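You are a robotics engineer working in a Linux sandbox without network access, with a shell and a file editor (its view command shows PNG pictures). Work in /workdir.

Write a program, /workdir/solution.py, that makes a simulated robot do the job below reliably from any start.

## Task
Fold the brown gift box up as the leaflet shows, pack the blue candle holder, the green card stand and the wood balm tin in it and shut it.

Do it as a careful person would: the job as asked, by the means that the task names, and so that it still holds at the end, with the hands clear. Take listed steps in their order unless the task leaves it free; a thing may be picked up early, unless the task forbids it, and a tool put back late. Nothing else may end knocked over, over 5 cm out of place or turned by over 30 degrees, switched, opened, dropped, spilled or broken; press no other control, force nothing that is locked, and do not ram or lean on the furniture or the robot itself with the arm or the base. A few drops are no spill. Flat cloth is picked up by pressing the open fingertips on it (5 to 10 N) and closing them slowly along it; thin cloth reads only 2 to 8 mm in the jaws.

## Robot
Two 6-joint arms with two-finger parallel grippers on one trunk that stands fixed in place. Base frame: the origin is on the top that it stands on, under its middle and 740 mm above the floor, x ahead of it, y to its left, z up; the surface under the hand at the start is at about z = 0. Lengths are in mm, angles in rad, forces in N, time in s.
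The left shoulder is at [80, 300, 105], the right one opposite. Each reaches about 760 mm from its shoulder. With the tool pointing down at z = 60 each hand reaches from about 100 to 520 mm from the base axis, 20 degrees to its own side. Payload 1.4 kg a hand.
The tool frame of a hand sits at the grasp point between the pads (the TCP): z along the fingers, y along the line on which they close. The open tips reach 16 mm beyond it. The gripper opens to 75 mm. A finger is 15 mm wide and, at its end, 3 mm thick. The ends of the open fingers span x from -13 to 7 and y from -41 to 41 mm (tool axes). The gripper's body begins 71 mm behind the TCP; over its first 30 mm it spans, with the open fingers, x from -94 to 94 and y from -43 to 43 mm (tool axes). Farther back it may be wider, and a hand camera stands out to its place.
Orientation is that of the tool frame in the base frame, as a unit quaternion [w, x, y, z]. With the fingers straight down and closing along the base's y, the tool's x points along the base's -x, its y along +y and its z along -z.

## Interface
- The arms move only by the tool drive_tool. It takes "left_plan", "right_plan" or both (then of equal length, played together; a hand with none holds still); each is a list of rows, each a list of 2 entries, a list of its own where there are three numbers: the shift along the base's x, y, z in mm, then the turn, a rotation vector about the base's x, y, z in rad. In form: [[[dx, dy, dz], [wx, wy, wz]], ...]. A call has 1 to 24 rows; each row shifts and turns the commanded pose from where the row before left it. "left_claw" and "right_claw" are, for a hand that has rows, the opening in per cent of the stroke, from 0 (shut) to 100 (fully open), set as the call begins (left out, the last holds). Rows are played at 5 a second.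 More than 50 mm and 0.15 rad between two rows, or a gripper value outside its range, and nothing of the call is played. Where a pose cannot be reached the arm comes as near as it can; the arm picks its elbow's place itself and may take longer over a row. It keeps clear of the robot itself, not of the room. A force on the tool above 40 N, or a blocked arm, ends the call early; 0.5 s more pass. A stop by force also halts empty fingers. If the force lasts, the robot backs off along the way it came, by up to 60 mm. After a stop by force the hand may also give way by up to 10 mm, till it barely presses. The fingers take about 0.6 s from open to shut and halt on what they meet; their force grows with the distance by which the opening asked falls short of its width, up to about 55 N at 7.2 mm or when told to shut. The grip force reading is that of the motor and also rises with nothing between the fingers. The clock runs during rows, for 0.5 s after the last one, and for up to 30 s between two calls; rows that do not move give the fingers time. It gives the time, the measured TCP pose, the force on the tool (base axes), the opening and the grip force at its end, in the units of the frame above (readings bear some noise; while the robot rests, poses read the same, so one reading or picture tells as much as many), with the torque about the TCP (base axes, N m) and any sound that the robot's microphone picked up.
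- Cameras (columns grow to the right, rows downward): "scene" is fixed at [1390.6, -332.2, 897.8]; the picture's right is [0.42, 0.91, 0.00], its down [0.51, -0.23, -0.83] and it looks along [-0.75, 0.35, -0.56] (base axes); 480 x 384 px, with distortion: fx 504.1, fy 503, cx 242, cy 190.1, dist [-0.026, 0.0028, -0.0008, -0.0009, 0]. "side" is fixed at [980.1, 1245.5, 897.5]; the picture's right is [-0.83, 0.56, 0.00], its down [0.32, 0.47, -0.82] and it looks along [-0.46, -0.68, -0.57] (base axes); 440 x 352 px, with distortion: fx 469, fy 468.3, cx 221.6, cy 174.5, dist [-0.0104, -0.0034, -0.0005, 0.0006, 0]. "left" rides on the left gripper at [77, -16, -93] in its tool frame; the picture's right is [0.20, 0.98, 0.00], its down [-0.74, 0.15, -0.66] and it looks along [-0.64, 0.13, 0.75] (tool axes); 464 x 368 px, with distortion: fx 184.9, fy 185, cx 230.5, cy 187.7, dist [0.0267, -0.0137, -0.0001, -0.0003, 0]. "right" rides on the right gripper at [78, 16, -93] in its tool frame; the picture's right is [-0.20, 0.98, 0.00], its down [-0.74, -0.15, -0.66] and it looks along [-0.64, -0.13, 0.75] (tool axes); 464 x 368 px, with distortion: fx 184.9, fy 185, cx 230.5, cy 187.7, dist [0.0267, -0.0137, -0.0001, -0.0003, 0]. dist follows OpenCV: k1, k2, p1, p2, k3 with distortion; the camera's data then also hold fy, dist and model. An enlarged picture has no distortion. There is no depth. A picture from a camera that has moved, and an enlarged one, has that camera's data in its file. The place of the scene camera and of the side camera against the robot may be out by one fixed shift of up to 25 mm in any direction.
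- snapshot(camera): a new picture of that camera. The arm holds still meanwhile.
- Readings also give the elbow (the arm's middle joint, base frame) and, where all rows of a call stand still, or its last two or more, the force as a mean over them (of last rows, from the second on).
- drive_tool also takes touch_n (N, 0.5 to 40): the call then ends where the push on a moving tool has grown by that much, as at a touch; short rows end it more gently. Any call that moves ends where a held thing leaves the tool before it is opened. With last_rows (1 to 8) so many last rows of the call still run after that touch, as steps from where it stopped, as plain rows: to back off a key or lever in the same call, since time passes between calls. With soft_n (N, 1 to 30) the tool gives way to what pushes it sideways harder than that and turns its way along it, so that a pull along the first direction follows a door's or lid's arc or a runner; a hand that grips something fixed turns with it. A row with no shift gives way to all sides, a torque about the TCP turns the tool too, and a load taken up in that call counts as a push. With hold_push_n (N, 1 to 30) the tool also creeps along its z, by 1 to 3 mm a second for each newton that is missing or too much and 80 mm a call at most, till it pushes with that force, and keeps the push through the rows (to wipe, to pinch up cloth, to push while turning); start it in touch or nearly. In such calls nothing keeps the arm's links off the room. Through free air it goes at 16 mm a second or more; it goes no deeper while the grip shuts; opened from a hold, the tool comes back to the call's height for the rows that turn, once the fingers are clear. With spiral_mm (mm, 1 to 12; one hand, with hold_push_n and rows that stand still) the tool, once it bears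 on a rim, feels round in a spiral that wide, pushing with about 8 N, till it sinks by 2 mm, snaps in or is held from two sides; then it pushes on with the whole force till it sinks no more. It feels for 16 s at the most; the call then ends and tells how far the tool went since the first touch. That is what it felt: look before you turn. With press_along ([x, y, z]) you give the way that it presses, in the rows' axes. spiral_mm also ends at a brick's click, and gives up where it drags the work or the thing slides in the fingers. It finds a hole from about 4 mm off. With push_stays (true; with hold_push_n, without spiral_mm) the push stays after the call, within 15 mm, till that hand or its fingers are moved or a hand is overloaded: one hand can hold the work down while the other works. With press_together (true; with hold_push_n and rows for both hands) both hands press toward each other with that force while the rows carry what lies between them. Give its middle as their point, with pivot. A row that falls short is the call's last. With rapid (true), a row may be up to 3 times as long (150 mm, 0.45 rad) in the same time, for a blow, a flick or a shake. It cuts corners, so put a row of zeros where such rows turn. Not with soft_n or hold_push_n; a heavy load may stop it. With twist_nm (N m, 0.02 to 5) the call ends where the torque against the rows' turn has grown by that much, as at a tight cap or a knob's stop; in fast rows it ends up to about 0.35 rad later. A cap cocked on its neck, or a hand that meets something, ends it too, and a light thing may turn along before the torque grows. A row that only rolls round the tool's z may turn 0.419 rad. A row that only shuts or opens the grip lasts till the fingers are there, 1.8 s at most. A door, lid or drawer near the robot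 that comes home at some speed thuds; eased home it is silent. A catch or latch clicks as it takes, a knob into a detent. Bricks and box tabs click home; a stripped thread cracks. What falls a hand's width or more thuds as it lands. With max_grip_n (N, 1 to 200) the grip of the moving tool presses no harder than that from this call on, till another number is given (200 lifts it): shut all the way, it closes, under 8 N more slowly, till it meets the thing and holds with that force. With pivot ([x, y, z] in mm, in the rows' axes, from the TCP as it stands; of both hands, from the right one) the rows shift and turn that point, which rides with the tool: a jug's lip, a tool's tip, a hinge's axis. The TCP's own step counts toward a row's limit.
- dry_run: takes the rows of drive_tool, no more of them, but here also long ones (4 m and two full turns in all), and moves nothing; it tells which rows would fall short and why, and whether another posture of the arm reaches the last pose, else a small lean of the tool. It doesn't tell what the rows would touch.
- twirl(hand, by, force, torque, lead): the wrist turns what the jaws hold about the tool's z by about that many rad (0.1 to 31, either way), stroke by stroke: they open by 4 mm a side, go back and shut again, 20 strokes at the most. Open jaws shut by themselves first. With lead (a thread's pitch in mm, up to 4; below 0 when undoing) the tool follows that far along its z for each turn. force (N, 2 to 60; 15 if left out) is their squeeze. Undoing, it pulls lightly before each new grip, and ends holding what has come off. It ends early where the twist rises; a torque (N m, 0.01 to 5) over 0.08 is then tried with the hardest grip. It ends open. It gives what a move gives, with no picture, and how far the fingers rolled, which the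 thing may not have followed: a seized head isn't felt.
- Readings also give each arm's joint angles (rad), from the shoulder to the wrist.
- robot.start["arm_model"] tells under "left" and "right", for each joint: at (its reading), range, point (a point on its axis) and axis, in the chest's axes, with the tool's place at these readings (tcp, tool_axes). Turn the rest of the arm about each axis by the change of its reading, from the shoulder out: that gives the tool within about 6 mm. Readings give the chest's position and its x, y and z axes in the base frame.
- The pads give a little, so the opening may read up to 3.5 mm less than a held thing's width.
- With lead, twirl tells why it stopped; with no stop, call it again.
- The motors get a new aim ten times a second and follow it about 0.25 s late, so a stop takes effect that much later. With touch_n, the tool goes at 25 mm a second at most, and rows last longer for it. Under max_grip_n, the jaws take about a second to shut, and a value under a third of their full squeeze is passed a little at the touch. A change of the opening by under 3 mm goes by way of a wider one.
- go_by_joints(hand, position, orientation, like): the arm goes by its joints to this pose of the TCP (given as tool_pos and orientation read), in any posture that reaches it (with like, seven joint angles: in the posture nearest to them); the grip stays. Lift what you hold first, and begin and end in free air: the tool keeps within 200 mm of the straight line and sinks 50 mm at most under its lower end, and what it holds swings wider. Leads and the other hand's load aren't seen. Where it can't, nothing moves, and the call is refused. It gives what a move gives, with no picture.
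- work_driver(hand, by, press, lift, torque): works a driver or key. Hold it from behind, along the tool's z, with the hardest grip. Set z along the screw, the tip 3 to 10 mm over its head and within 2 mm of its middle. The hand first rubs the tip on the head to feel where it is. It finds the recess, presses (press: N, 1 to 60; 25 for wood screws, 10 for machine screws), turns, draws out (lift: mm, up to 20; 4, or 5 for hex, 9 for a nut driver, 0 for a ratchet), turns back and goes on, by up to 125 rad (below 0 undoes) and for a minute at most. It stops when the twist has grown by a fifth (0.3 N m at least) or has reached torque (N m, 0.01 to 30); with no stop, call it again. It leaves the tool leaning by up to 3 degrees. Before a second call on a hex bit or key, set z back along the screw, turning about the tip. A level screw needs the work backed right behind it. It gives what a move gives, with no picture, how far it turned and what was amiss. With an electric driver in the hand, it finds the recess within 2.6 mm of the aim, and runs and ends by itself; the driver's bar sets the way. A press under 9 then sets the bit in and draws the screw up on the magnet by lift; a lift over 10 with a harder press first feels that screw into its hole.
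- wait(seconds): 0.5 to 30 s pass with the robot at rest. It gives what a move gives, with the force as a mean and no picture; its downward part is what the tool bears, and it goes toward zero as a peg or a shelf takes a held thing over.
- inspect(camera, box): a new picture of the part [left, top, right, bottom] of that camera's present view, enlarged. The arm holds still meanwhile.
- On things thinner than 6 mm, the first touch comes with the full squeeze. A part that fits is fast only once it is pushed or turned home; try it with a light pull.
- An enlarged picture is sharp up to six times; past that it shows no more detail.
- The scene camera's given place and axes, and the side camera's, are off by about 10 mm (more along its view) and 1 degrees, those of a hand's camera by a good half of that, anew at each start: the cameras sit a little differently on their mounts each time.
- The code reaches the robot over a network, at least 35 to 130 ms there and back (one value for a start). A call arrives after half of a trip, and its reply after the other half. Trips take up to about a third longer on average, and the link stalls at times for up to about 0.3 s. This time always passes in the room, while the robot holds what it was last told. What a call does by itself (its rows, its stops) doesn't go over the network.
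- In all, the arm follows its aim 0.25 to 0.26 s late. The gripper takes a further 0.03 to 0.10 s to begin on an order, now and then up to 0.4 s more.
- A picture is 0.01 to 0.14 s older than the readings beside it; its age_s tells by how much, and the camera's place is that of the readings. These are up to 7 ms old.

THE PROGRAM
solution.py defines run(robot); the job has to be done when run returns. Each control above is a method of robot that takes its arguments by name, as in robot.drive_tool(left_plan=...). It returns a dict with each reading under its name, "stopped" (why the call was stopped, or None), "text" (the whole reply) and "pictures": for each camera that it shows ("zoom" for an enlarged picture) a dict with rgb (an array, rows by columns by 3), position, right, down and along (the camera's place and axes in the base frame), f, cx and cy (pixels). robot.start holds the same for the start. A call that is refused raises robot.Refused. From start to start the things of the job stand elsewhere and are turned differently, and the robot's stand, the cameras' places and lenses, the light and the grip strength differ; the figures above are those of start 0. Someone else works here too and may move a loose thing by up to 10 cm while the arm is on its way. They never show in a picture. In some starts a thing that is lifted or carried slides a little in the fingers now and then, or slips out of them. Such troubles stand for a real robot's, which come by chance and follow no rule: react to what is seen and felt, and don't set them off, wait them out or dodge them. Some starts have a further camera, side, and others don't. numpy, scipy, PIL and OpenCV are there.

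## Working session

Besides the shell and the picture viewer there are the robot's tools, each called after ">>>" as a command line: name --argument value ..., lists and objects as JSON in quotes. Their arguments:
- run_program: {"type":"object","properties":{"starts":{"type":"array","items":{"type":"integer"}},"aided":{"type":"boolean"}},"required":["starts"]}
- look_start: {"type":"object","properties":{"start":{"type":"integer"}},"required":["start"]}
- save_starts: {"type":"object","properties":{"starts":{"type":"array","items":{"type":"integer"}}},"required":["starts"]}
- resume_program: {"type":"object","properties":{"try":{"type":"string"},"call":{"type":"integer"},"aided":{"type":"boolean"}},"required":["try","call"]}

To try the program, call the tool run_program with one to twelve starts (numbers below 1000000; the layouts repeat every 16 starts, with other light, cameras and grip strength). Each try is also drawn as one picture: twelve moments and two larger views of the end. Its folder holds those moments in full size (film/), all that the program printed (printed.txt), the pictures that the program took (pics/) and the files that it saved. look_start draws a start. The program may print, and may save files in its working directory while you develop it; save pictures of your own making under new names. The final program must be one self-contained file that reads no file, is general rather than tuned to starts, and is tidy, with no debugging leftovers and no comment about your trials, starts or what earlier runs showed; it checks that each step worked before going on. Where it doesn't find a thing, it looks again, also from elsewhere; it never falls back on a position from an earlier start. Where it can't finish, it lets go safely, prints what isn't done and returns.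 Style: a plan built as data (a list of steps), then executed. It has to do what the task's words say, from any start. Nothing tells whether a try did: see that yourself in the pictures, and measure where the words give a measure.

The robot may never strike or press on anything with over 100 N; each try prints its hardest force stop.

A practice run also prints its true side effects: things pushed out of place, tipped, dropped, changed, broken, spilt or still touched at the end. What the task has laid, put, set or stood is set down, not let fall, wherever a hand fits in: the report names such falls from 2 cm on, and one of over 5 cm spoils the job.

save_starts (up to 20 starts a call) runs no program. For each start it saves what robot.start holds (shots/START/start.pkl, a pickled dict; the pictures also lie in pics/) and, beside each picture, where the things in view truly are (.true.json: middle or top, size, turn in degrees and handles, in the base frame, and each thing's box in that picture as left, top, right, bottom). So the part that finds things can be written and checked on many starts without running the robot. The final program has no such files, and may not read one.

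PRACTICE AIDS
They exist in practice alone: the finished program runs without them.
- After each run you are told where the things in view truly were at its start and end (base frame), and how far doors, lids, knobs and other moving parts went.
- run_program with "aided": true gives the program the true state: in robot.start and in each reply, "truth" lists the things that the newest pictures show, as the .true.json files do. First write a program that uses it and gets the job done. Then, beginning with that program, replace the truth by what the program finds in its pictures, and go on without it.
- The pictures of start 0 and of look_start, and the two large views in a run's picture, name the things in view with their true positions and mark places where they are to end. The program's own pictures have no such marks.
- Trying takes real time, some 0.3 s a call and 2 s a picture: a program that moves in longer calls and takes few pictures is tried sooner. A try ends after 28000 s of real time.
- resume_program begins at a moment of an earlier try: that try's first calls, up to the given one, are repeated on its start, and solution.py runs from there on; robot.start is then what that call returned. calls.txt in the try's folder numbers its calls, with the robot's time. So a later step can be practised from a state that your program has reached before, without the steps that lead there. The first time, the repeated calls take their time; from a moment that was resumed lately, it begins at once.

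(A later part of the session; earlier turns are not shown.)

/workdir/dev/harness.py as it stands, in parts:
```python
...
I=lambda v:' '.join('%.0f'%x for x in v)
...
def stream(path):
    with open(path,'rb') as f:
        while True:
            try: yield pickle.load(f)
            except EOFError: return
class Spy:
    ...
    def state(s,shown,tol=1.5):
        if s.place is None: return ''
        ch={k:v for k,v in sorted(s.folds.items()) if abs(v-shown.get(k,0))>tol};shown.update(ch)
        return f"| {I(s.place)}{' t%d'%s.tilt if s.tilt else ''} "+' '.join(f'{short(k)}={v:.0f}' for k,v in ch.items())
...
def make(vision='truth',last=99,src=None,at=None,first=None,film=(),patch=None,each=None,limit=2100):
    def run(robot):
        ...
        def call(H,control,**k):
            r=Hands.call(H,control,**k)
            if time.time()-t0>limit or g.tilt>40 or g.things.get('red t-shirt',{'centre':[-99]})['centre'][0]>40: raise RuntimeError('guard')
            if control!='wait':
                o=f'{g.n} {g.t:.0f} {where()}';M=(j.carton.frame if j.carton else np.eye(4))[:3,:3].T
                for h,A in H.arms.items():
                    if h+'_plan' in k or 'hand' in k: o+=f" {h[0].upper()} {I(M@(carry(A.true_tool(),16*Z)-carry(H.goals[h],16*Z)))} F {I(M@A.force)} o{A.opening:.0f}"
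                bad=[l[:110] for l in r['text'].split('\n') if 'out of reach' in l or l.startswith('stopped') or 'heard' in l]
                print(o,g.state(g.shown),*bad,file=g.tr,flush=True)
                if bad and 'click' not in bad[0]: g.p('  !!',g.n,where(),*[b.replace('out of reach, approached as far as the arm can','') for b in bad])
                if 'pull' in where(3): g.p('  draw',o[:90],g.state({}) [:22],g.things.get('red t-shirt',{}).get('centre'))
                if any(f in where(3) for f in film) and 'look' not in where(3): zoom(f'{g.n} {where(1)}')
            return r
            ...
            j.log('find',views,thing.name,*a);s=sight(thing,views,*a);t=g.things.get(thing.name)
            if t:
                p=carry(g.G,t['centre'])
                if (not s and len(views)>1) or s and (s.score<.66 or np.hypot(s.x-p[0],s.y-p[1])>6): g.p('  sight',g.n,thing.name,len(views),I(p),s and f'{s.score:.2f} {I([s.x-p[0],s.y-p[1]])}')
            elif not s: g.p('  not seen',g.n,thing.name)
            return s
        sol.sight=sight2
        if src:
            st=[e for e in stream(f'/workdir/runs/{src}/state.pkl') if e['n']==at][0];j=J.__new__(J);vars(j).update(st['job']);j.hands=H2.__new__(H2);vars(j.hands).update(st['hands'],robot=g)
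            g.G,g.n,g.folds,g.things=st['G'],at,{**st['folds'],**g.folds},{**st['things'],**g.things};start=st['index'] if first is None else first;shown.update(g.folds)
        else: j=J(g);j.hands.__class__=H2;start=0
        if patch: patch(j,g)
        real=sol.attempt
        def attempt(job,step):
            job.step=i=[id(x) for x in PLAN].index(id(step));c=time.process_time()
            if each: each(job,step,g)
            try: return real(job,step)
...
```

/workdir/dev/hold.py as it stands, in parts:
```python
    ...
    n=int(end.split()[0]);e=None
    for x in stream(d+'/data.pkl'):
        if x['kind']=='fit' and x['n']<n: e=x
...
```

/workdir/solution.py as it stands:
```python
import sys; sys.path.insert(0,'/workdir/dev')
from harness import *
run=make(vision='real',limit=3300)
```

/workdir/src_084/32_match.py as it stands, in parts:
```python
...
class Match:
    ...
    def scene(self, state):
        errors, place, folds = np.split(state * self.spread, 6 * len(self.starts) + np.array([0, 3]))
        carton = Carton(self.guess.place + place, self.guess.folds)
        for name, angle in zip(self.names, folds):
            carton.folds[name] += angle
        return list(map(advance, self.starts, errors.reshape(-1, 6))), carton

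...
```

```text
truly, at the end (base frame, mm): brown gift box middle [312.0, 220.0, 2.0], turned -83.0 degrees; brown gift box inside top [313.0, 220.0, 3.0], turned -83.0 degrees; green card stand middle [305.0, 256.0, 13.0], turned -174.0 degrees; wood balm tin middle [355.0, 191.0, 13.0], turned 130.0 degrees; blue t-shirt middle [208.0, -283.0, 31.0], its own corners (two of the hem, then the upper outer ends) [[285.0, -276.0, 1.0], [213.0, -286.0, 1.0], [157.0, -182.0, 1.0], [262.0, -358.0, 1.0]], the middle of its top edge [123.0, -259.0, 5.0], 20% lying open; folded green t-shirt middle [455.0, -245.0, 31.0], turned 91.0 degrees; folded green t-shirt middle [445.0, -249.0, 10.0], turned 89.0 degrees; brown gift box left back ear middle [382.0, 289.0, 26.0], turned to 90.0 degrees (shut 90.0, open 0.0); brown gift box left lid wing middle [303.0, 302.0, 31.0], turned to 87.8 degrees (shut 90.0, open 0.0); brown gift box left side middle [300.0, 306.0, 26.0], turned to 89.2 degrees (shut 90.0, open 0.0); brown gift box back wall middle [393.0, 231.0, 26.0], turned to 89.8 degrees (shut 90.0, open 0.0); brown gift box lid middle [317.0, 221.0, 49.0], turned to 91.0 degrees (shut 90.0, open 0.0); brown gift box left front ear middle [226.0, 267.0, 26.0], turned to 89.6 degrees (shut 90.0, open 0.0); grey order tray middle [375.0, -25.0, 6.0], turned 91.0 degrees; brown gift box right back ear middle [397.0, 171.0, 26.0], turned to 89.8 degrees (shut 90.0, open 0.0); brown gift box wall top middle [234.0, 210.0, 51.0], turned to 88.9 degrees (shut 90.0, open 0.0)
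truly, parts that move: brown gift box front wall turns from 90 (shut) to 0 (open) degrees: -0 at the start, -1.6 to 90.6 on the way, 89.4 at the end; brown gift box right front ear turns from 90 (shut) to 0 (open) degrees: -0 at the start, -27.6 to 159.8 on the way, 89.6 at the end; brown gift box wall top turns from 90 (shut) to 0 (open) degrees: -0 at the start, -0.2 to 98.1 on the way, 88.9 at the end; brown gift box inner wall turns from 90 (shut) to 0 (open) degrees: 0 at the start, -0.1 to 110.2 on the way, 90.2 at the end; brown gift box right side turns from 90 (shut) to 0 (open) degrees: 0 at the start, 0 to 149.5 on the way, 89.2 at the end; brown gift box left front ear turns from 90 (shut) to 0 (open) degrees: -0 at the start, -25.2 to 163.8 on the way, 89.6 at the end; brown gift box left side turns from 90 (shut) to 0 (open) degrees: 0 at the start, 0 to 148.8 on the way, 89.2 at the end; brown gift box back wall turns from 90 (shut) to 0 (open) degrees: -0 at the start, -1.4 to 90.5 on the way, 89.8 at the end

start 227: the program ran to its end; ended at 1356 s after 872 calls; force stops 0; side effects: none; picture: runs/085_start227/film.png
truly, at the start (base frame, mm): brown gift box middle [282.0, 260.0, 2.0], turned 96.0 degrees; blue candle holder middle [315.0, -10.0, 14.0], turned 86.0 degrees; brown gift box inside top [280.0, 260.0, 3.0], turned 96.0 degrees; green card stand middle [399.0, -16.0, 14.0], turned 86.0 degrees; wood balm tin middle [484.0, -22.0, 14.0], turned 86.0 degrees; folded green t-shirt middle [455.0, -245.0, 31.0], turned 91.0 degrees; brown gift box front wall middle [388.0, 270.0, 2.0], turned to -0.0 degrees (shut 90.0, open 0.0); brown gift box wall top middle [416.0, 273.0, 2.0], turned to 0.0 degrees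 (shut 90.0, open 0.0); folded green t-shirt middle [445.0, -249.0, 10.0], turned 89.0 degrees; brown gift box inner wall middle [443.0, 276.0, 2.0], turned to 0.0 degrees (shut 90.0, open 0.0); brown gift box right front ear middle [378.0, 381.0, 2.0], turned to 0.0 degrees (shut 90.0, open 0.0); brown gift box left front ear middle [400.0, 160.0, 2.0], turned to 0.0 degrees (shut 90.0, open 0.0); brown gift box right side middle [271.0, 371.0, 2.0], turned to -0.0 degrees (shut 90.0, open 0.0); blue t-shirt middle [208.0, -283.0, 31.0], its own corners (two of the hem, then the upper outer ends) [[285.0, -276.0, 1.0], [213.0, -286.0, 1.0], [157.0, -182.0, 1.0], [262.0, -358.0, 1.0]], the middle of its top edge [123.0, -259.0, 5.0], 20% lying open; brown gift box left side middle [293.0, 149.0, 2.0], turned to 0.0 degrees (shut 90.0, open 0.0); brown gift box back wall middle [176.0, 249.0, 2.0], turned to 0.1 degrees (shut 90.0, open 0.0)
truly, at the end (base frame, mm): brown gift box middle [315.0, 233.0, 2.0], turned -82.0 degrees; blue candle holder middle [293.0, 194.0, 13.0], turned 128.0 degrees; brown gift box inside top [316.0, 234.0, 3.0], turned -82.0 degrees; green card stand middle [311.0, 270.0, 13.0], turned -173.0 degrees; wood balm tin middle [358.0, 205.0, 13.0], turned 124.0 degrees; blue t-shirt middle [208.0, -283.0, 31.0], its own corners (two of the hem, then the upper outer ends) [[285.0, -276.0, 1.0], [213.0, -286.0, 1.0], [157.0, -182.0, 1.0], [262.0, -358.0, 1.0]], the middle of its top edge [123.0, -259.0, 5.0], 20% lying open; folded green t-shirt middle [455.0, -245.0, 31.0], turned 91.0 degrees; folded green t-shirt middle [445.0, -249.0, 10.0], turned 89.0 degrees; brown gift box left back ear middle [384.0, 302.0, 26.0], turned to 89.8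 degrees (shut 90.0, open 0.0); brown gift box left lid wing middle [307.0, 316.0, 31.0], turned to 87.8 degrees (shut 90.0, open 0.0); brown gift box left side middle [303.0, 319.0, 26.0], turned to 89.3 degrees (shut 90.0, open 0.0); brown gift box back wall middle [396.0, 244.0, 26.0], turned to 88.1 degrees (shut 90.0, open 0.0); box leaflet middle [197.0, 629.0, 133.0], turned 79.0 degrees; brown gift box lid middle [321.0, 234.0, 49.0], turned to 92.7 degrees (shut 90.0, open 0.0); brown gift box left front ear middle [229.0, 280.0, 26.0], turned to 89.6 degrees (shut 90.0, open 0.0); grey order tray middle [399.0, -16.0, 6.0], turned 86.0 degrees
truly, parts that move: brown gift box front wall turns from 90 (shut) to 0 (open) degrees: -0 at the start, -3 to 90.6 on the way, 89.4 at the end; brown gift box wall top turns from 90 (shut) to 0 (open) degrees: 0 at the start, -0.2 to 98.3 on the way, 89.3 at the end; brown gift box inner wall turns from 90 (shut) to 0 (open) degrees: 0 at the start, -0.1 to 106 on the way, 89.9 at the end; brown gift box right front ear turns from 90 (shut) to 0 (open) degrees: 0 at the start, -26.6 to 158.5 on the way, 89.6 at the end; brown gift box left front ear turns from 90 (shut) to 0 (open) degrees: 0 at the start, -25.5 to 163.7 on the way, 89.6 at the end; brown gift box right side turns from 90 (shut) to 0 (open) degrees: -0 at the start, -0 to 149.2 on the way, 89.3 at the end; brown gift box left side turns from 90 (shut) to 0 (open) degrees: 0 at the start, 0 to 149 on the way, 89.3 at the end; brown gift box back wall turns from 90 (shut) to 0 (open) degrees: 0.1 at the start, -2.3 to 90.5 on the way, 88.1 at the end

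start 243: the program ran to its end; ended at 1351 s after 858 calls; force stops 0; side effects: none; picture: runs/085_start243/film.png
truly, at the start (base frame, mm): brown gift box middle [282.0, 260.0, 2.0], turned 96.0 degrees; blue candle holder middle [315.0, -10.0, 14.0], turned 86.0 degrees; brown gift box inside top [280.0, 260.0, 3.0], turned 96.0 degrees; green card stand middle [399.0, -16.0, 14.0], turned 86.0 degrees; wood balm tin middle [484.0, -22.0, 14.0], turned 86.0 degrees; folded green t-shirt middle [455.0, -245.0, 31.0], turned 91.0 degrees; brown gift box front wall middle [388.0, 270.0, 2.0], turned to -0.0 degrees (shut 90.0, open 0.0); brown gift box wall top middle [416.0, 273.0, 2.0], turned to 0.0 degrees (shut 90.0, open 0.0); folded green t-shirt middle [445.0, -249.0, 10.0], turned 89.0 degrees; brown gift box inner wall middle [443.0, 276.0, 2.0], turned to 0.0 degrees (shut 90.0, open 0.0); brown gift box right front ear middle [378.0, 381.0, 2.0], turned to 0.0 degrees (shut 90.0, open 0.0); brown gift box left front ear middle [400.0, 160.0, 2.0], turned to 0.0 degrees (shut 90.0, open 0.0); brown gift box right side middle [271.0, 371.0, 2.0], turned to -0.0 degrees (shut 90.0, open 0.0); blue t-shirt middle [208.0, -283.0, 31.0], its own corners (two of the hem, then the upper outer ends) [[285.0, -276.0, 1.0], [213.0, -286.0, 1.0], [157.0, -182.0, 1.0], [262.0, -358.0, 1.0]], the middle of its top edge [123.0, -259.0, 5.0], 20% lying open; brown gift box left side middle [293.0, 149.0, 2.0], turned to 0.0 degrees (shut 90.0, open 0.0); brown gift box back wall middle [176.0, 249.0, 2.0], turned to 0.1 degrees (shut 90.0, open 0.0)
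truly, at the end (base frame, mm): brown gift box middle [317.0, 226.0, 2.0], turned -81.0 degrees; blue candle holder middle [295.0, 184.0, 13.0], turned 126.0 degrees; green card stand middle [312.0, 260.0, 13.0], turned -170.0 degrees; wood balm tin middle [361.0, 196.0, 13.0], turned 126.0 degrees; blue t-shirt middle [208.0, -283.0, 31.0], its own corners (two of the hem, then the upper outer ends) [[285.0, -276.0, 1.0], [213.0, -286.0, 1.0], [157.0, -182.0, 1.0], [262.0, -358.0, 1.0]], the middle of its top edge [123.0, -259.0, 5.0], 20% lying open; folded green t-shirt middle [455.0, -245.0, 31.0], turned 91.0 degrees; folded green t-shirt middle [445.0, -249.0, 10.0], turned 89.0 degrees; brown gift box left back ear middle [385.0, 297.0, 26.0], turned to 89.6 degrees (shut 90.0, open 0.0); brown gift box left lid wing middle [306.0, 308.0, 31.0], turned to 87.7 degrees (shut 90.0, open 0.0); brown gift box left side middle [303.0, 312.0, 26.0], turned to 89.2 degrees (shut 90.0, open 0.0); box leaflet middle [199.0, 623.0, 133.0], turned 79.0 degrees; brown gift box back wall middle [398.0, 239.0, 26.0], turned to 89.0 degrees (shut 90.0, open 0.0); brown gift box lid middle [323.0, 227.0, 50.0], turned to 91.4 degrees (shut 90.0, open 0.0); brown gift box left front ear middle [230.0, 270.0, 26.0], turned to 89.6 degrees (shut 90.0, open 0.0); grey order tray middle [400.0, -16.0, 6.0], turned 86.0 degrees; brown gift box right back ear middle [404.0, 180.0, 26.0], turned to 89.5 degrees (shut 90.0, open 0.0)
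truly, parts that move: brown gift box front wall turns from 90 (shut) to 0 (open) degrees: -0 at the start, -2 to 90.6 on the way, 89.4 at the end; brown gift box wall top turns from 90 (shut) to 0 (open) degrees: 0 at the start, -0.2 to 98.6 on the way, 89.8 at the end; brown gift box inner wall turns from 90 (shut) to 0 (open) degrees: 0 at the start, -0.1 to 108 on the way, 89.3 at the end; brown gift box right front ear turns from 90 (shut) to 0 (open) degrees: 0 at the start, -27.9 to 159.7 on the way, 89.6 at the end; brown gift box left front ear turns from 90 (shut) to 0 (open) degrees: 0 at the start, -23.9 to 164.1 on the way, 89.6 at the end; brown gift box right side turns from 90 (shut) to 0 (open) degrees: -0 at the start, -0 to 150 on the way, 89.2 at the end; brown gift box left side turns from 90 (shut) to 0 (open) degrees: 0 at the start, 0 to 148.3 on the way, 89.2 at the end; brown gift box back wall turns from 90 (shut) to 0 (open) degrees: 0.1 at the start, -2.6 to 90.5 on the way, 89 at the end

start 225: the program ran to its end; ended at 1313 s after 845 calls; force stops 0; side effects: none; picture: runs/085_start225/film.png
truly, at the start (base frame, mm): brown gift box middle [344.0, 231.0, 2.0], turned 86.0 degrees; blue candle holder middle [379.0, -5.0, 14.0], turned -91.0 degrees; brown gift box inside top [342.0, 231.0, 3.0], turned 86.0 degrees; green card stand middle [294.0, -4.0, 14.0], turned -91.0 degrees; wood balm tin middle [209.0, -3.0, 14.0], turned -91.0 degrees; folded green t-shirt middle [455.0, -245.0, 31.0], turned 91.0 degrees; folded green t-shirt middle [445.0, -249.0, 10.0], turned 89.0 degrees; brown gift box right side middle [350.0, 342.0, 2.0], turned to 0.0 degrees (shut 90.0, open 0.0); brown gift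 box right front ear middle [458.0, 335.0, 2.0], turned to -0.0 degrees (shut 90.0, open 0.0); brown gift box front wall middle [450.0, 225.0, 2.0], turned to -0.0 degrees (shut 90.0, open 0.0); brown gift box wall top middle [477.0, 223.0, 2.0], turned to -0.0 degrees (shut 90.0, open 0.0); brown gift box inner wall middle [505.0, 221.0, 2.0], turned to 0.0 degrees (shut 90.0, open 0.0); brown gift box right back ear middle [245.0, 348.0, 2.0], turned to 0.0 degrees (shut 90.0, open 0.0); brown gift box back wall middle [238.0, 238.0, 2.0], turned to -0.0 degrees (shut 90.0, open 0.0); blue t-shirt middle [208.0, -283.0, 31.0], its own corners (two of the hem, then the upper outer ends) [[285.0, -276.0, 1.0], [213.0, -286.0, 1.0], [157.0, -182.0, 1.0], [262.0, -358.0, 1.0]], the middle of its top edge [123.0, -259.0, 5.0], 20% lying open; brown gift box left side middle [337.0, 120.0, 2.0], turned to 0.0 degrees (shut 90.0, open 0.0)
truly, at the end (base frame, mm): brown gift box middle [318.0, 226.0, 2.0], turned -80.0 degrees; blue t-shirt middle [208.0, -283.0, 31.0], its own corners (two of the hem, then the upper outer ends) [[285.0, -276.0, 1.0], [213.0, -286.0, 1.0], [157.0, -182.0, 1.0], [262.0, -358.0, 1.0]], the middle of its top edge [123.0, -259.0, 5.0], 20% lying open; folded green t-shirt middle [455.0, -245.0, 31.0], turned 91.0 degrees; folded green t-shirt middle [445.0, -249.0, 10.0], turned 89.0 degrees; brown gift box left back ear middle [385.0, 298.0, 26.0], turned to 89.9 degrees (shut 90.0, open 0.0); brown gift box left lid wing middle [307.0, 308.0, 30.0], turned to 87.8 degrees (shut 90.0, open 0.0); brown gift box left side middle [303.0, 312.0, 26.0], turned to 89.3 degrees (shut 90.0, open 0.0); brown gift box back wall middle [399.0, 240.0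, 26.0], turned to 89.0 degrees (shut 90.0, open 0.0); brown gift box lid middle [324.0, 227.0, 49.0], turned to 92.0 degrees (shut 90.0, open 0.0); box leaflet middle [146.0, 608.0, 133.0], turned 85.0 degrees; brown gift box left front ear middle [231.0, 270.0, 26.0], turned to 89.6 degrees (shut 90.0, open 0.0); grey order tray middle [294.0, -4.0, 6.0], turned -91.0 degrees; brown gift box right back ear middle [405.0, 181.0, 26.0], turned to 89.8 degrees (shut 90.0, open 0.0); brown gift box wall top middle [240.0, 213.0, 51.0], turned to 89.3 degrees (shut 90.0, open 0.0); brown gift box lid flap middle [248.0, 215.0, 28.0], turned to 88.0 degrees (shut 90.0, open 0.0); brown gift box inner wall middle [244.0, 214.0, 26.0], turned to 89.9 degrees (shut 90.0, open 0.0)
truly, parts that move: brown gift box right side turns from 90 (shut) to 0 (open) degrees: 0 at the start, 0 to 149.6 on the way, 89.3 at the end; brown gift box right front ear turns from 90 (shut) to 0 (open) degrees: -0 at the start, -27.7 to 160.9 on the way, 89.6 at the end; brown gift box front wall turns from 90 (shut) to 0 (open) degrees: -0 at the start, -2.2 to 90.6 on the way, 89.4 at the end; brown gift box wall top turns from 90 (shut) to 0 (open) degrees: -0 at the start, -0.2 to 98.1 on the way, 89.3 at the end; brown gift box inner wall turns from 90 (shut) to 0 (open) degrees: 0 at the start, -0.1 to 109.2 on the way, 89.9 at the end; brown gift box right back ear turns from 90 (shut) to 0 (open) degrees: 0 at the start, -27.8 to 172 on the way, 89.8 at the end; brown gift box back wall turns from 90 (shut) to 0 (open) degrees: -0 at the start, -1.3 to 90.5 on the way, 89 at the end; brown gift box left side turns from 90 (shut) to 0 (open) degrees: 0 at the start, 0 to 149.3 on the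 way, 89.3 at the end

start 228: the program ran to its end; ended at 1365 s after 860 calls; force stops 0; side effects: none; picture: runs/085_start228/film.png
truly, at the start (base frame, mm): brown gift box middle [364.0, 279.0, 2.0], turned 102.0 degrees; blue candle holder middle [362.0, -19.0, 14.0], turned -93.0 degrees; brown gift box inside top [362.0, 279.0, 3.0], turned 102.0 degrees; green card stand middle [277.0, -14.0, 14.0], turned -93.0 degrees; wood balm tin middle [192.0, -10.0, 14.0], turned -93.0 degrees; folded green t-shirt middle [455.0, -245.0, 31.0], turned 91.0 degrees; folded green t-shirt middle [445.0, -249.0, 10.0], turned 89.0 degrees; brown gift box front wall middle [468.0, 301.0, 2.0], turned to -0.0 degrees (shut 90.0, open 0.0); brown gift box wall top middle [495.0, 306.0, 2.0], turned to -0.0 degrees (shut 90.0, open 0.0); brown gift box right side middle [341.0, 388.0, 2.0], turned to 0.0 degrees (shut 90.0, open 0.0); brown gift box right front ear middle [446.0, 410.0, 2.0], turned to -0.0 degrees (shut 90.0, open 0.0); brown gift box inner wall middle [522.0, 312.0, 2.0], turned to -0.0 degrees (shut 90.0, open 0.0); brown gift box left side middle [386.0, 170.0, 2.0], turned to 0.0 degrees (shut 90.0, open 0.0); brown gift box left front ear middle [491.0, 192.0, 2.0], turned to -0.0 degrees (shut 90.0, open 0.0); brown gift box back wall middle [260.0, 258.0, 2.0], turned to -0.0 degrees (shut 90.0, open 0.0); blue t-shirt middle [208.0, -283.0, 31.0], its own corners (two of the hem, then the upper outer ends) [[285.0, -276.0, 1.0], [213.0, -286.0, 1.0], [157.0, -182.0, 1.0], [262.0, -358.0, 1.0]], the middle of its top edge [123.0, -259.0, 5.0], 20% lying open
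truly, at the end (base frame, mm): brown gift box middle [295.0, 238.0, 2.0], turned -85.0 degrees; blue candle holder middle [269.0, 202.0, 13.0], turned -57.0 degrees; brown gift box inside top [296.0, 238.0, 3.0], turned -85.0 degrees; green card stand middle [300.0, 272.0, 13.0], turned 5.0 degrees; wood balm tin middle [340.0, 209.0, 13.0], turned -28.0 degrees; blue t-shirt middle [208.0, -283.0, 31.0], its own corners (two of the hem, then the upper outer ends) [[285.0, -276.0, 1.0], [213.0, -286.0, 1.0], [157.0, -182.0, 1.0], [262.0, -358.0, 1.0]], the middle of its top edge [123.0, -259.0, 5.0], 20% lying open; folded green t-shirt middle [455.0, -245.0, 31.0], turned 91.0 degrees; folded green t-shirt middle [445.0, -249.0, 10.0], turned 89.0 degrees; brown gift box left back ear middle [367.0, 304.0, 26.0], turned to 89.8 degrees (shut 90.0, open 0.0); brown gift box left lid wing middle [289.0, 321.0, 31.0], turned to 87.7 degrees (shut 90.0, open 0.0); brown gift box left side middle [286.0, 324.0, 26.0], turned to 89.2 degrees (shut 90.0, open 0.0); brown gift box back wall middle [376.0, 246.0, 26.0], turned to 89.6 degrees (shut 90.0, open 0.0); brown gift box lid middle [300.0, 239.0, 50.0], turned to 91.0 degrees (shut 90.0, open 0.0); box leaflet middle [155.0, 639.0, 133.0], turned 77.0 degrees; brown gift box left front ear middle [211.0, 288.0, 26.0], turned to 89.6 degrees (shut 90.0, open 0.0); grey order tray middle [277.0, -14.0, 6.0], turned -93.0 degrees
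truly, parts that move: brown gift box front wall turns from 90 (shut) to 0 (open) degrees: -0 at the start, -2.5 to 90.6 on the way, 89.4 at the end; brown gift box wall top turns from 90 (shut) to 0 (open) degrees: -0 at the start, -0.2 to 98.4 on the way, 89.2 at the end; brown gift box right side turns from 90 (shut) to 0 (open) degrees: 0 at the start, 0 to 149.3 on the way, 89.2 at the end; brown gift box right front ear turns from 90 (shut) to 0 (open) degrees: -0 at the start, -27.3 to 160.5 on the way, 89.6 at the end; brown gift box inner wall turns from 90 (shut) to 0 (open) degrees: -0 at the start, -0.1 to 106.1 on the way, 89.9 at the end; brown gift box left side turns from 90 (shut) to 0 (open) degrees: 0 at the start, 0 to 148.9 on the way, 89.2 at the end; brown gift box left front ear turns from 90 (shut) to 0 (open) degrees: -0 at the start, -25.3 to 163.4 on the way, 89.6 at the end; brown gift box back wall turns from 90 (shut) to 0 (open) degrees: -0 at the start, -1.5 to 90.5 on the way, 89.6 at the end
```

```bash
cd /workdir && cp sol_084.py solution.py; ./e 085 | grep -v "glance\|^real\|^24 \|^DONE" | sed -E '/^==/{s/ [0-9]+( |$)/ /g; s/ [0-9]+( |$)/ /g; s/ [0-9]+( |$)/ /g;s/ [0-9]+( |$)/ /g}'; grep -h "^24 " runs/085*/out.txt | cut -c38-130; tail -qn2 runs/085*/out.txt | tr '\n' ' '
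python3 - <<'EOF'
import sys,glob; sys.path.insert(0,'/workdir/dev')
from harness import *
for d in sorted(glob.glob('/workdir/runs/085*')):
    e=list(stream(d+'/state.pkl'))[-1];T=e['things'];b=T['brown gift box']['centre']
    print(d[-3:],[I(np.subtract(T[k]['centre'],b)) for k in('blue candle holder','green card stand','wood balm tin')], T.get('red t-shirt',{}).get('centre'), list(stream(d+'/state.pkl'))[0]['things'].get('red t-shirt',{}).get('centre'))
EOF
```

```text
== runs/085_start209 steps: 1x2 4x3 17x2 18x2 19x3 
  !! 173 crease:992 (left hand):  40 N 
== runs/085_start210 steps: 1x2 4x2 17x4 18x3 19x3 
  !! 200 press_side:1149 (left hand):  41 N 
  !! 468 crease:992 (left hand):  40 N 
  !! 498 crease:992 (left hand):  40 N 
== runs/085_start212 steps: 1x3 4x3 17x2 18x3 19x2 
  !! 194 crease:992 (left hand):  40 N 
== runs/085_start213 steps: 1x2 4x2 17x2 18x3 19x3 
  share 855 0.51 337  ERR -1 -1 0 {'w-': 15}
  share 862 0.49 557  ERR -1 -1 0 {'be-': -14, 'w-': 19}
  share 869 0.54 845  ERR -1 -0 0 {'flap': -15, 'be-': -15, 'w-': 20}
== runs/085_start214 steps: 1x2 4x2 17x2 18x3 19x2 
  !! 526 crease:992 (left hand):  40 N 
  sight 669 blue candle holder 1 303 -34 14 0.66 1 -1
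  sight 731 wood balm tin 1 473 -26 14 0.80 8 0
  share 840 0.43 307  ERR -1 -1 1 {'lid': -21, 'w-': 12}
  share 847 0.56 655  ERR -1 -3 1 {'flap': -12, 'be+': -13, 'be-': -14, 'w-': 18}
== runs/085_start215 steps: 1x2 4x2 17x3 18x3 19x2 
  !! 485 crease:992 (left hand):  40 N 
  share 860 0.55 342  ERR -1 -1 1 {'w-': 14}
== runs/085_start225 steps: 1x2 4x2 17x2 18x3 19x2 
1 crease n126 | 343 226 -3 s-=70 ERR -1 -5 -1 {}
  share 828 0.49 297  ERR -0 0 -1 {'lid': -16, 'w-': 13}
== runs/085_start227 steps: 1x2 4x2 17x2 18x2 19x3 
  !! 153 draw_out:1088 left hand : row 1 (row 1: the arm can't take that pose from this
  > free the blank from what lies on it: left hand out of reach
== runs/085_start228 steps: 1x2 4x3 17x2 18x3 19x3 
  share 850 0.57 348  ERR -2 -2 1 {'flap': -12, 'w-': 15}
== runs/085_start243 steps: 1x2 4x2 17x2 18x3 19x2 
  sight 677 blue candle holder 1 310 -10 14 0.64 -1 0
22 pack n729 | 324 214 -171  ERR -1 -1 -0 {'flap': -13}
23 pack n760 | 324 214 -171  ERR -1 -1 -0 {'flap': -14}
  share 848 0.56 391 
c7 | 308 223 -171 back=89 be-=90 flap=88 lid=92 w+=97 w-=88 ERR -0 -0 -1 {'w-': 16}
c9 | 301 225 -170 back=89 be-=90 flap=88 lid=92 w+=97 w-=88 ERR -0 -1 1 {'flap': -19, 'w-': 1
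c9 | 303 237 -174 back=88 be-=90 flap=88 lid=92 w+=98 w-=88 ERR -0 -2 1 {'flap': -16, 'w-': 1
c26 | 322 223 -171 back=88 be-=90 flap=87 lid=93 w+=95 w-=88 ERR -1 -0 0 {'flap': -15, 'be-':
c12 | 319 222 -172 back=89 be+=90 be-=90 flap=89 lid=91 w+=95 w-=88 ERR -1 -3 1 {'flap': -12,
c8 | 312 220 -173 back=90 be-=90 flap=89 lid=91 w+=95 w-=88 ERR -1 -1 1 {'w-': 14}
c13 | 318 226 -170 back=89 be-=90 flap=88 lid=92 w+=95 w-=88 ERR -1 1 -1 {'flap': -16, 'be+':
c8 | 315 233 -172 back=88 be-=90 flap=87 lid=93 w+=98 w-=88 ERR -1 1 -0 {'flap': -16, 'w-': 1
c8 | 295 238 -175 back=90 be-=90 flap=89 lid=91 w+=98 w-=88 ERR -2 -2 1 {'flap': -12, 'w-': 1
c9 | 317 226 -171 back=89 be-=90 flap=89 lid=91 w+=96 w-=88
DONE real 1591 cpu 68 DONE real 1661 cpu 76 DONE real 1667 cpu 74 DONE real 1741 cpu 87 DONE real 1644 cpu 75 DONE real 1741 cpu 72 DONE real 1605 cpu 76 DONE real 2058 cpu 69 DONE real 1711 cpu 70 DONE real 1920 cpu 70 209 ['-18 -42 11', '-2 33 11', '49 -27 11'] None None
210 ['-23 -39 11', '-6 36 11', '46 -26 11'] None None
212 ['-26 -41 11', '3 33 11', '45 -32 11'] None None
213 ['-26 -38 11', '-6 33 11', '43 -28 11'] None None
214 ['-22 -37 11', '-3 36 11', '39 -29 11'] None None
215 ['-24 -37 11', '-7 36 11', '43 -29 11'] None None
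225 ['-24 -37 11', '-4 37 11', '45 -27 11'] None None
227 ['-22 -39 11', '-4 37 11', '43 -28 11'] [-135.0, 266.0, 27.0] None
228 ['-26 -36 11', '5 34 11', '45 -29 11'] None None
243 ['-22 -42 11', '-5 34 11', '44 -30 11'] [-133.0, 270.0, 27.0] None
```

```bash
cd /workdir && python3 - <<'EOF'
import sys,glob; sys.path.insert(0,'/workdir/dev')
from harness import *
for d in sorted(glob.glob('/workdir/runs/085*')+glob.glob('/workdir/runs/077*')+glob.glob('/workdir/runs/074*')):
    seq={}
    for e in stream(d+'/state.pkl'):
        for k,t in e['things'].items():
            if 'gift' in k or k in('blue candle holder','green card stand','wood balm tin'): continue
            p=(*t['centre'][:2],t.get('yaw',0));s=seq.setdefault(k,[])
            if not s or np.abs(np.subtract(p,s[-1][1])).max()>2.5: s.append((e['index'],p))
    o={k:[f'{i}:{I(p)}' for i,p in s] for k,s in seq.items() if (len(s)>1 or 'red' in k) and 'green t' not in k}
    if o: print(d[-12:],o)
EOF
grep -h "draw_out\|let_go\|park" runs/085_start227/trace.txt | grep -v "^#" | awk '$1>=140 && $1<=168' | cut -c1-200; grep -h -o '"name": "red t-shirt"[^}]*' shots/3/pics/*.true.json | head -1 | cut -c1-200
```

```text
074_start147 {'red t-shirt': ['2:-123 267 0'], 'red pen blank': ['2:-149 -12 -87']}
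074_start163 {'box leaflet': ['0:198 620 79', '2:197 625 79'], 'red t-shirt': ['2:-121 268 0'], 'red pen blank': ['2:-149 -12 -87']}
077_start159 {'grey order tray': ['0:358 -17 88', '3:359 -20 90'], 'box leaflet': ['0:137 626 101', '22:124 647 102']}
077_start179 {'box leaflet': ['0:198 620 79', '18:197 623 78'], 'red t-shirt': ['2:-140 267 0'], 'red pen blank': ['2:-149 -12 -87']}
085_start210 {'box leaflet': ['0:153 628 90', '17:146 639 90']}
085_start227 {'box leaflet': ['0:198 620 79', '2:197 629 79'], 'red t-shirt': ['2:-135 266 0'], 'red pen blank': ['2:-149 -12 -87']}
085_start243 {'red t-shirt': ['2:-133 270 0'], 'red pen blank': ['2:-149 -12 -87']}
140 197 draw_out:1080 <genexpr>:1080 L 4 4 2 F 6 -1 5 o7 R -8 7 5 F -6 4 4 o2 | 293 272 11 t2 flap=-3
141 198 draw_out:1080 <genexpr>:1080 L 4 3 2 F 7 -0 5 o7 R -7 5 5 F -10 2 1 o2 | 297 271 11 t2 
142 200 draw_out:1080 <genexpr>:1080 L -1 1 3 F 9 -1 2 o7 R 2 0 4 F -5 3 1 o2 | 314 268 11 t1 back=-0
143 201 draw_out:1080 <genexpr>:1080 L -2 1 3 F 10 -1 1 o7 R 1 -0 5 F -13 -0 -1 o2 | 315 268 11 t1 
144 202 draw_out:1080 <genexpr>:1080 L -3 -0 3 F 13 -2 0 o7 R 0 -0 5 F -15 2 -0 o2 | 317 268 11 t2 
145 203 draw_out:1080 <genexpr>:1080 L -61 -11 8 F -1 -2 -1 o6 R 59 -8 24 F -1 -2 1 o2 | 408 270 1 t10 back=4
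146 207 draw_out:1081 pull:1064 L -10 0 2 F -0 0 4 o6 R 2 1 3 F -4 -3 0 o2 | 354 270 7 t1 back=-1 flap=0 s-=64
147 207 draw_out:1086 let_go:813 R 0 -0 -2 F -0 -0 -1 o2 | 355 270 7 t1 
148 208 draw_out:1086 let_go:814 R -0 -1 -3 F -2 -2 -1 o24 | 355 270 7 
149 210 draw_out:1086 let_go:815 R 2 0 -2 F 3 3 0 o24 | 355 270 7 lid=0
150 210 draw_out:1086 let_go:817 R -1 -1 -3 F 0 0 -2 o24 | 355 270 7 
151 213 draw_out:1087 park:802 R 1 -0 -1 F 2 1 1 o75 | 355 270 7 
152 214 draw_out:1087 park:803 L -10 0 2 F -1 1 4 o6 R 1 1 0 F -1 -1 -1 o75 | 355 270 7 
153 216 draw_out:1088 L -13 1 2 F 1 -0 0 o30 | 355 270 7  left hand out of reach, approached as far as the arm can: row 1 (row 1: the arm can't take that pose from this
154 217 let_go:1121 let_go:813 L 9 -1 -3 F -1 1 2 o30 | 355 270 7 
155 218 let_go:1121 let_go:814 L 11 0 -3 F -1 0 -1 o51 | 355 270 7 
156 219 let_go:1121 let_go:815 L 12 0 -3 F -0 0 -1 o51 | 355 270 7 
157 220 let_go:1121 let_go:817 L 12 0 -3 F 1 -0 -2 o51 | 355 270 7 
158 221 let_go:1122 let_go:813 R 0 -0 1 F -2 -0 -2 o75 | 355 270 7 
159 222 let_go:1122 let_go:814 R 1 0 1 F -2 -0 -2 o75 | 355 270 7 
160 223 let_go:1122 let_go:815 R 2 0 -0 F -1 -1 -3 o75 | 355 270 7 
161 228 let_go:1124 park:802 L -42 -239 -3 F -4 1 -1 o74 | 355 270 7 
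162 230 let_go:1124 park:802 L 10 -2 -4 F 0 0 1 o74 | 355 270 7 
163 231 let_go:1124 park:803 L -0 -0 -2 F 3 1 1 o74 R 2 0 0 F -0 0 -2 o75 | 355 270 7 
164 232 let_go:1126 unpin:1118 R -1 1 1 F 0 -0 1 o75 | 355 270 7 
165 233 let_go:1126 unpin:1118 L -1 -0 -1 F 3 0 1 o74 R -1 -0 0 F -0 1 2 o75 | 355 270 7 
```

```bash
cd /workdir && cat > dev/leaf.py <<'EOF'
import glob,cv2,numpy as np,sys
for d in sorted(sum([glob.glob(f'runs/{r}_*') for r in sys.argv[1:]],[])):
    fs=sorted(glob.glob(d+'/film/*.png'));a=cv2.imread(fs[0]);g0=cv2.cvtColor(a,6);H,W=g0.shape
    hsv=cv2.cvtColor(a,40);m=((g0>np.percentile(g0,88))&(hsv[...,1]<60)).astype(np.uint8);m[:,:int(W*.7)]=0
    m=cv2.erode(cv2.morphologyEx(m,cv2.MORPH_CLOSE,np.ones((21,21))),np.ones((9,9)))
    p=cv2.goodFeaturesToTrack(g0,80,.05,5,mask=m);o=[];last=0;pt='0s'
    if p is None: print(d,'-');continue
    for f in fs[1:]:
        q,st,e=cv2.calcOpticalFlowPyrLK(g0,cv2.imread(f,0),p,None,winSize=(15,15));s=np.median(np.linalg.norm((q-p)[:,0],axis=1));t=f.split('_')[-1][:-4]
        if abs(s-last)>.3:o.append(f'{pt}-{t}:{s:.1f}');last=s
        pt=t
    if o: print(d[5:],'L%d'%(int(d.split('start')[1])%16),*o)
EOF
python3 dev/leaf.py 074 077 084 085; grep -n -i "leaf" dev/fake.py dev/body.py | head; python3 - <<'EOF'
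import json,glob
for k in range(16):
    for f in glob.glob(f'/workdir/shots/{k}/pics/*scene.true.json')[:1]:
        j=json.load(open(f));j=j if isinstance(j,list) else j.get('things',j)
        for t in j:
            if t['name']=='box leaflet' or k==3 and 'red t' in t['name']: print(k,t['name'][:3],t['centre'],t.get('size'),t.get('yaw'),t.get('tilt'))
EOF
```

```text
074_start138 L10 149s-210s:17.9 570s-746s:18.3 746s-920s:17.6 920s-1080s:18.8 1080s-1257s:17.7
074_start141 L13 0s-38s:0.4 1209s-1392s:0.0
074_start143 L15 227s-315s:12.6
074_start144 L0 143s-222s:40.3 222s-313s:41.0 313s-483s:40.1 483s-663s:42.5
074_start146 L2 148s-215s:3.1
074_start150 L6 238s-334s:5.4
074_start151 L7 0s-36s:0.3
074_start163 L3 0s-51s:0.4
077_start154 L10 152s-220s:19.0 220s-311s:34.4 594s-774s:33.7 774s-956s:34.7 1119s-1304s:33.7
077_start155 L11 0s-38s:0.3 38s-92s:117.1
077_start157 L13 152s-219s:45.8 577s-756s:41.2 1093s-1225s:47.6
077_start159 L15 0s-39s:0.4 39s-100s:43.6 208s-330s:41.2 330s-459s:43.6 459s-704s:41.2 825s-965s:43.5 965s-1193s:41.2 1193s-1327s:36.4
077_start160 L0 0s-40s:0.5 40s-81s:36.7 81s-152s:26.8 152s-219s:11.2 219s-303s:10.5 422s-591s:14.8 591s-771s:9.2 771s-952s:15.0 952s-1115s:9.2 1115s-1292s:9.5
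077_start161 L1 37s-90s:56.3 90s-145s:55.8 145s-211s:56.1 211s-333s:55.3 333s-465s:78.1 709s-833s:55.9
077_start162 L2 153s-214s:3.4
077_start179 L3 0s-50s:75.4
084_start201 L9 0s-55s:0.3 161s-226s:35.3 348s-485s:34.8 485s-717s:29.8 717s-843s:30.8 1217s-1441s:31.4
084_start203 L11 220s-306s:40.2 471s-658s:34.1 1177s-1321s:53.8
runs/084_start205 -
084_start207 L15 0s-37s:0.3 1202s-1397s:0.0
084_start208 L0 0s-39s:0.3
084_start211 L3 0s-56s:0.3
085_start209 L1 0s-40s:0.3
085_start210 L2 144s-226s:6.8
085_start212 L4 0s-37s:0.3 37s-91s:71.4 91s-142s:70.1 142s-227s:71.3 227s-317s:123.5 317s-496s:67.3 685s-846s:118.1 846s-992s:125.4 992s-1222s:120.4 1222s-1384s:111.3
085_start213 L5 0s-52s:0.3
085_start214 L6 0s-40s:0.4 1198s-1350s:0.1
085_start215 L7 47s-85s:124.5 85s-154s:162.2 154s-220s:162.7 220s-346s:122.6 702s-824s:161.8 1015s-1186s:130.9 1186s-1415s:156.1
085_start225 L1 0s-39s:0.3 39s-100s:79.7 100s-146s:83.8 146s-208s:84.4 208s-292s:147.7 630s-778s:85.3 778s-913s:81.0 913s-1125s:90.7 1125s-1313s:147.5
085_start227 L3 0s-39s:0.3
085_start228 L4 0s-36s:0.4 1189s-1365s:0.1
dev/fake.py:22:            b=[balls(a) for a in s.A.values()];G.append(gap(*b));Lf.append(leaflet(b[0]))
dev/fake.py:31:        if min(Lf)[0]<35: print(s.step,w,'leaflet %.0f %s'%min(Lf))
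dev/body.py:15:def leaflet(a):
```

```bash
cd /workdir && sed -n 12,22p dev/body.py | cut -c1-260; python3 - <<'EOF'
import sys,glob; sys.path.insert(0,'/workdir/dev')
from harness import *
seen={}
for d in sorted(glob.glob('/workdir/runs/085*')+glob.glob('/workdir/runs/07[47]*')+glob.glob('/workdir/runs/06[6-9]*')):
    s=[];last=None
    for e in stream(d+'/data.pkl'):
        t=e['things'].get('box leaflet')
        if t:
            p=(*t['centre'][:2],t['yaw']);size=t['size'],t['tilt']
            if not s or np.abs(np.subtract(p,s[-1][1])).max()>2.5: s.append((e['step'],p))
    seen.setdefault(int(d.split('start')[1])%16,set()).add(' > '.join(f'{i}:{I(p)}' for i,p in s))
print(size)
for k in sorted(seen): print(k,seen[k]-{''})
EOF
```

```text
PART='base upper fore wrist motor column body stalk finger'.split()
def gap(a,b):
    d=np.linalg.norm(a[:,None,:3]-b[:,:3],axis=2)-a[:,None,3]-b[:,3];i,j=np.unravel_index(d.argmin(),d.shape);return d.min(),PART[int(a[i,4])],PART[int(b[j,4])]
def leaflet(a):
    n=np.array([cos(28)*cos(7),-cos(28)*sin(7),sin(28)]);q=a[:,:3]-(228,410,0)
    d=np.linalg.norm(np.maximum(0,np.c_[q@n,-(q@(sin(7),cos(7),0)),q[:,2]-270]),axis=1)-a[:,3];return d.min(),PART[int(a[d.argmin(),4])]
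([420.0, 193.0, 265.0], 0)
0 {'0:148 634 104'}
1 {'0:145 607 85'}
2 {'0:153 628 90 > 23:148 636 90', '0:153 628 90', '0:153 628 90 > 17:146 639 90'}
3 {'0:198 620 79', '0:198 620 79 > 18:197 623 78', '0:198 620 79 > 2:197 629 79', '0:198 620 79 > 2:197 625 79'}
4 {'0:155 639 77'}
5 {'0:162 637 83'}
6 {'0:145 617 101'}
7 {'0:203 612 87'}
8 {'0:161 628 83'}
9 {'0:196 630 97'}
10 {'0:156 630 108'}
11 {'0:175 601 95'}
12 {'0:153 632 69'}
13 {'0:182 634 96'}
14 {'0:135 623 83'}
15 {'0:137 626 101 > 22:124 647 102', '0:137 626 101'}
```

```bash
cd /workdir && python3 - <<'EOF'
import glob,cv2,numpy as np
tiles=[]
for d in ['084_start201','084_start203','077_start154','074_start144','077_start157','074_start143']:
    fs=sorted(glob.glob(f'runs/{d}/film/*.png'));a=cv2.imread(fs[0],0);b=cv2.imread(fs[-1],0)
    im=cv2.resize(np.dstack([a,a,b]),(440,352));cv2.putText(im,d+' L%d'%(int(d[-3:])%16),(4,16),0,.55,(0,255,255),1);tiles.append(im)
cv2.imwrite('/tmp/ends.png',np.vstack([np.hstack(tiles[:3]),np.hstack(tiles[3:])]))
EOF
```

```text
(no output)
```

View /tmp/ends.png

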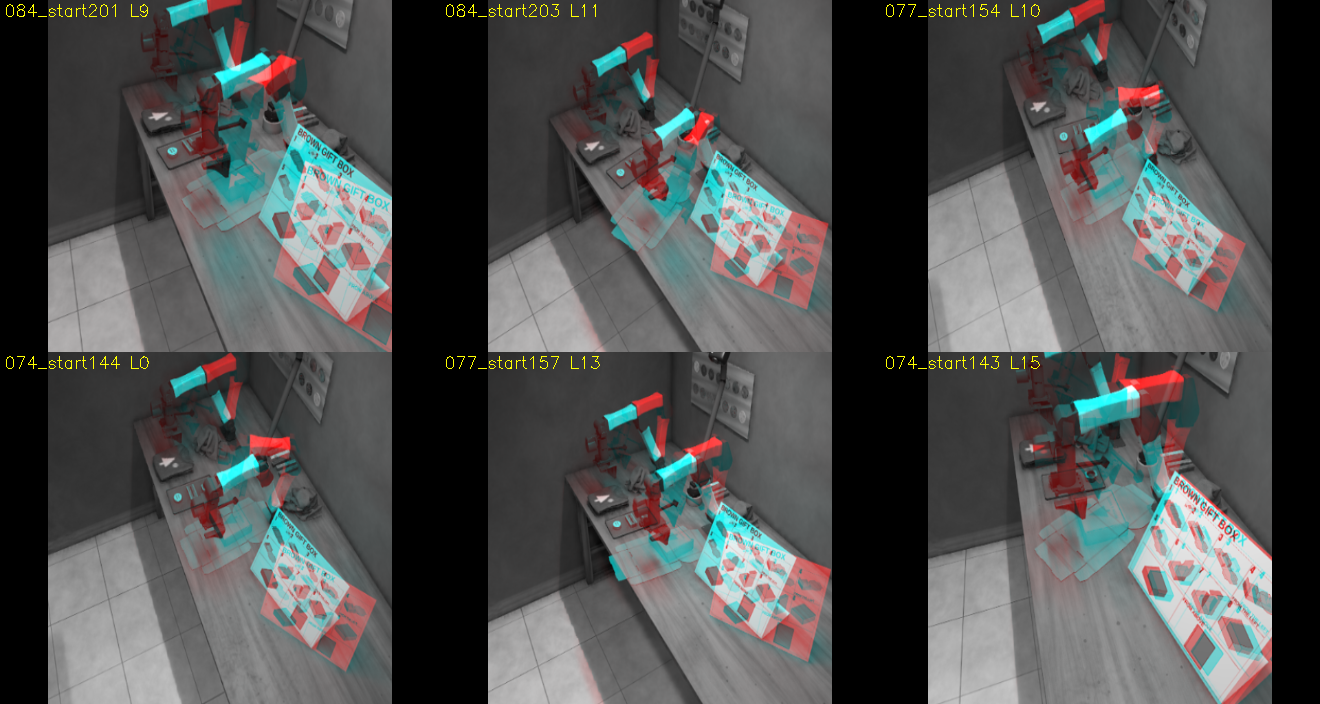

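```bash
cd /workdir; python3 - <<'EOF'
import glob,cv2,numpy as np
tiles=[]
for d in ['077_start157','077_start154']:
    for f in sorted(glob.glob(f'runs/{d}/film/*.png'))[3:6]:
        im=cv2.imread(f);H,W=im.shape[:2];im=cv2.resize(im[H//5:,W//4:W*9//10],(400,394));cv2.putText(im,d+' '+f[-9:-4],(4,16),0,.55,(0,255,255),1);tiles.append(im)
cv2.imwrite('/tmp/ends.png',np.vstack([np.hstack(tiles[:3]),np.hstack(tiles[3:])]))
EOF
grep -E "^[0-6] " runs/077_start157/out.txt runs/077_start154/out.txt | cut -c6-110
```

```text
077_start157/out.txt:0 find the blank n90 t119 c16 | 447 231 -7 
077_start157/out.txt:1 crease the first side n109 t148 c1 | 446 241 -6 s-=23
077_start157/out.txt:1 crease the first side n127 t177 c1 | 444 230 -5 s-=68
077_start157/out.txt:3 turn the front to the  n144 t206 c1 | 379 324 -102 
077_start157/out.txt:4 crease the second side n169 t243 c2 | 373 326 -103 s+=28
077_start157/out.txt:4 crease the second side n187 t271 c1 | 388 321 -102 s+=70
077_start157/out.txt:5 stand the first side u n212 t324 c2 | 392 325 -103 be-=-10 fe-=-10 s-=86
077_start157/out.txt:6 stand the second side  n235 t367 c2 | 388 327 -102 be+=-12 fe+=-12 s+=87
077_start154/out.txt:0 find the blank n90 t121 c16 | 354 273 4 
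077_start154/out.txt:1 crease the first side n108 t148 c1 | 352 272 5 s-=14
077_start154/out.txt:1 crease the first side n126 t177 c1 | 352 272 5 s-=41
077_start154/out.txt:1 crease the first side n144 t205 c1 | 350 274 6 s-=67
077_start154/out.txt:3 turn the front to the  n161 t236 c1 | 387 322 -103 
077_start154/out.txt:4 crease the second side n186 t275 c2 | 377 322 -105 s+=26
077_start154/out.txt:4 crease the second side n204 t303 c1 | 388 317 -104 s+=67
077_start154/out.txt:5 stand the first side u n229 t356 c2 | 389 317 -105 be-=-11 fe-=-11 s-=87
077_start154/out.txt:6 stand the second side  n252 t400 c2 | 386 318 -104 be+=-11 fe+=-11 s+=87
```

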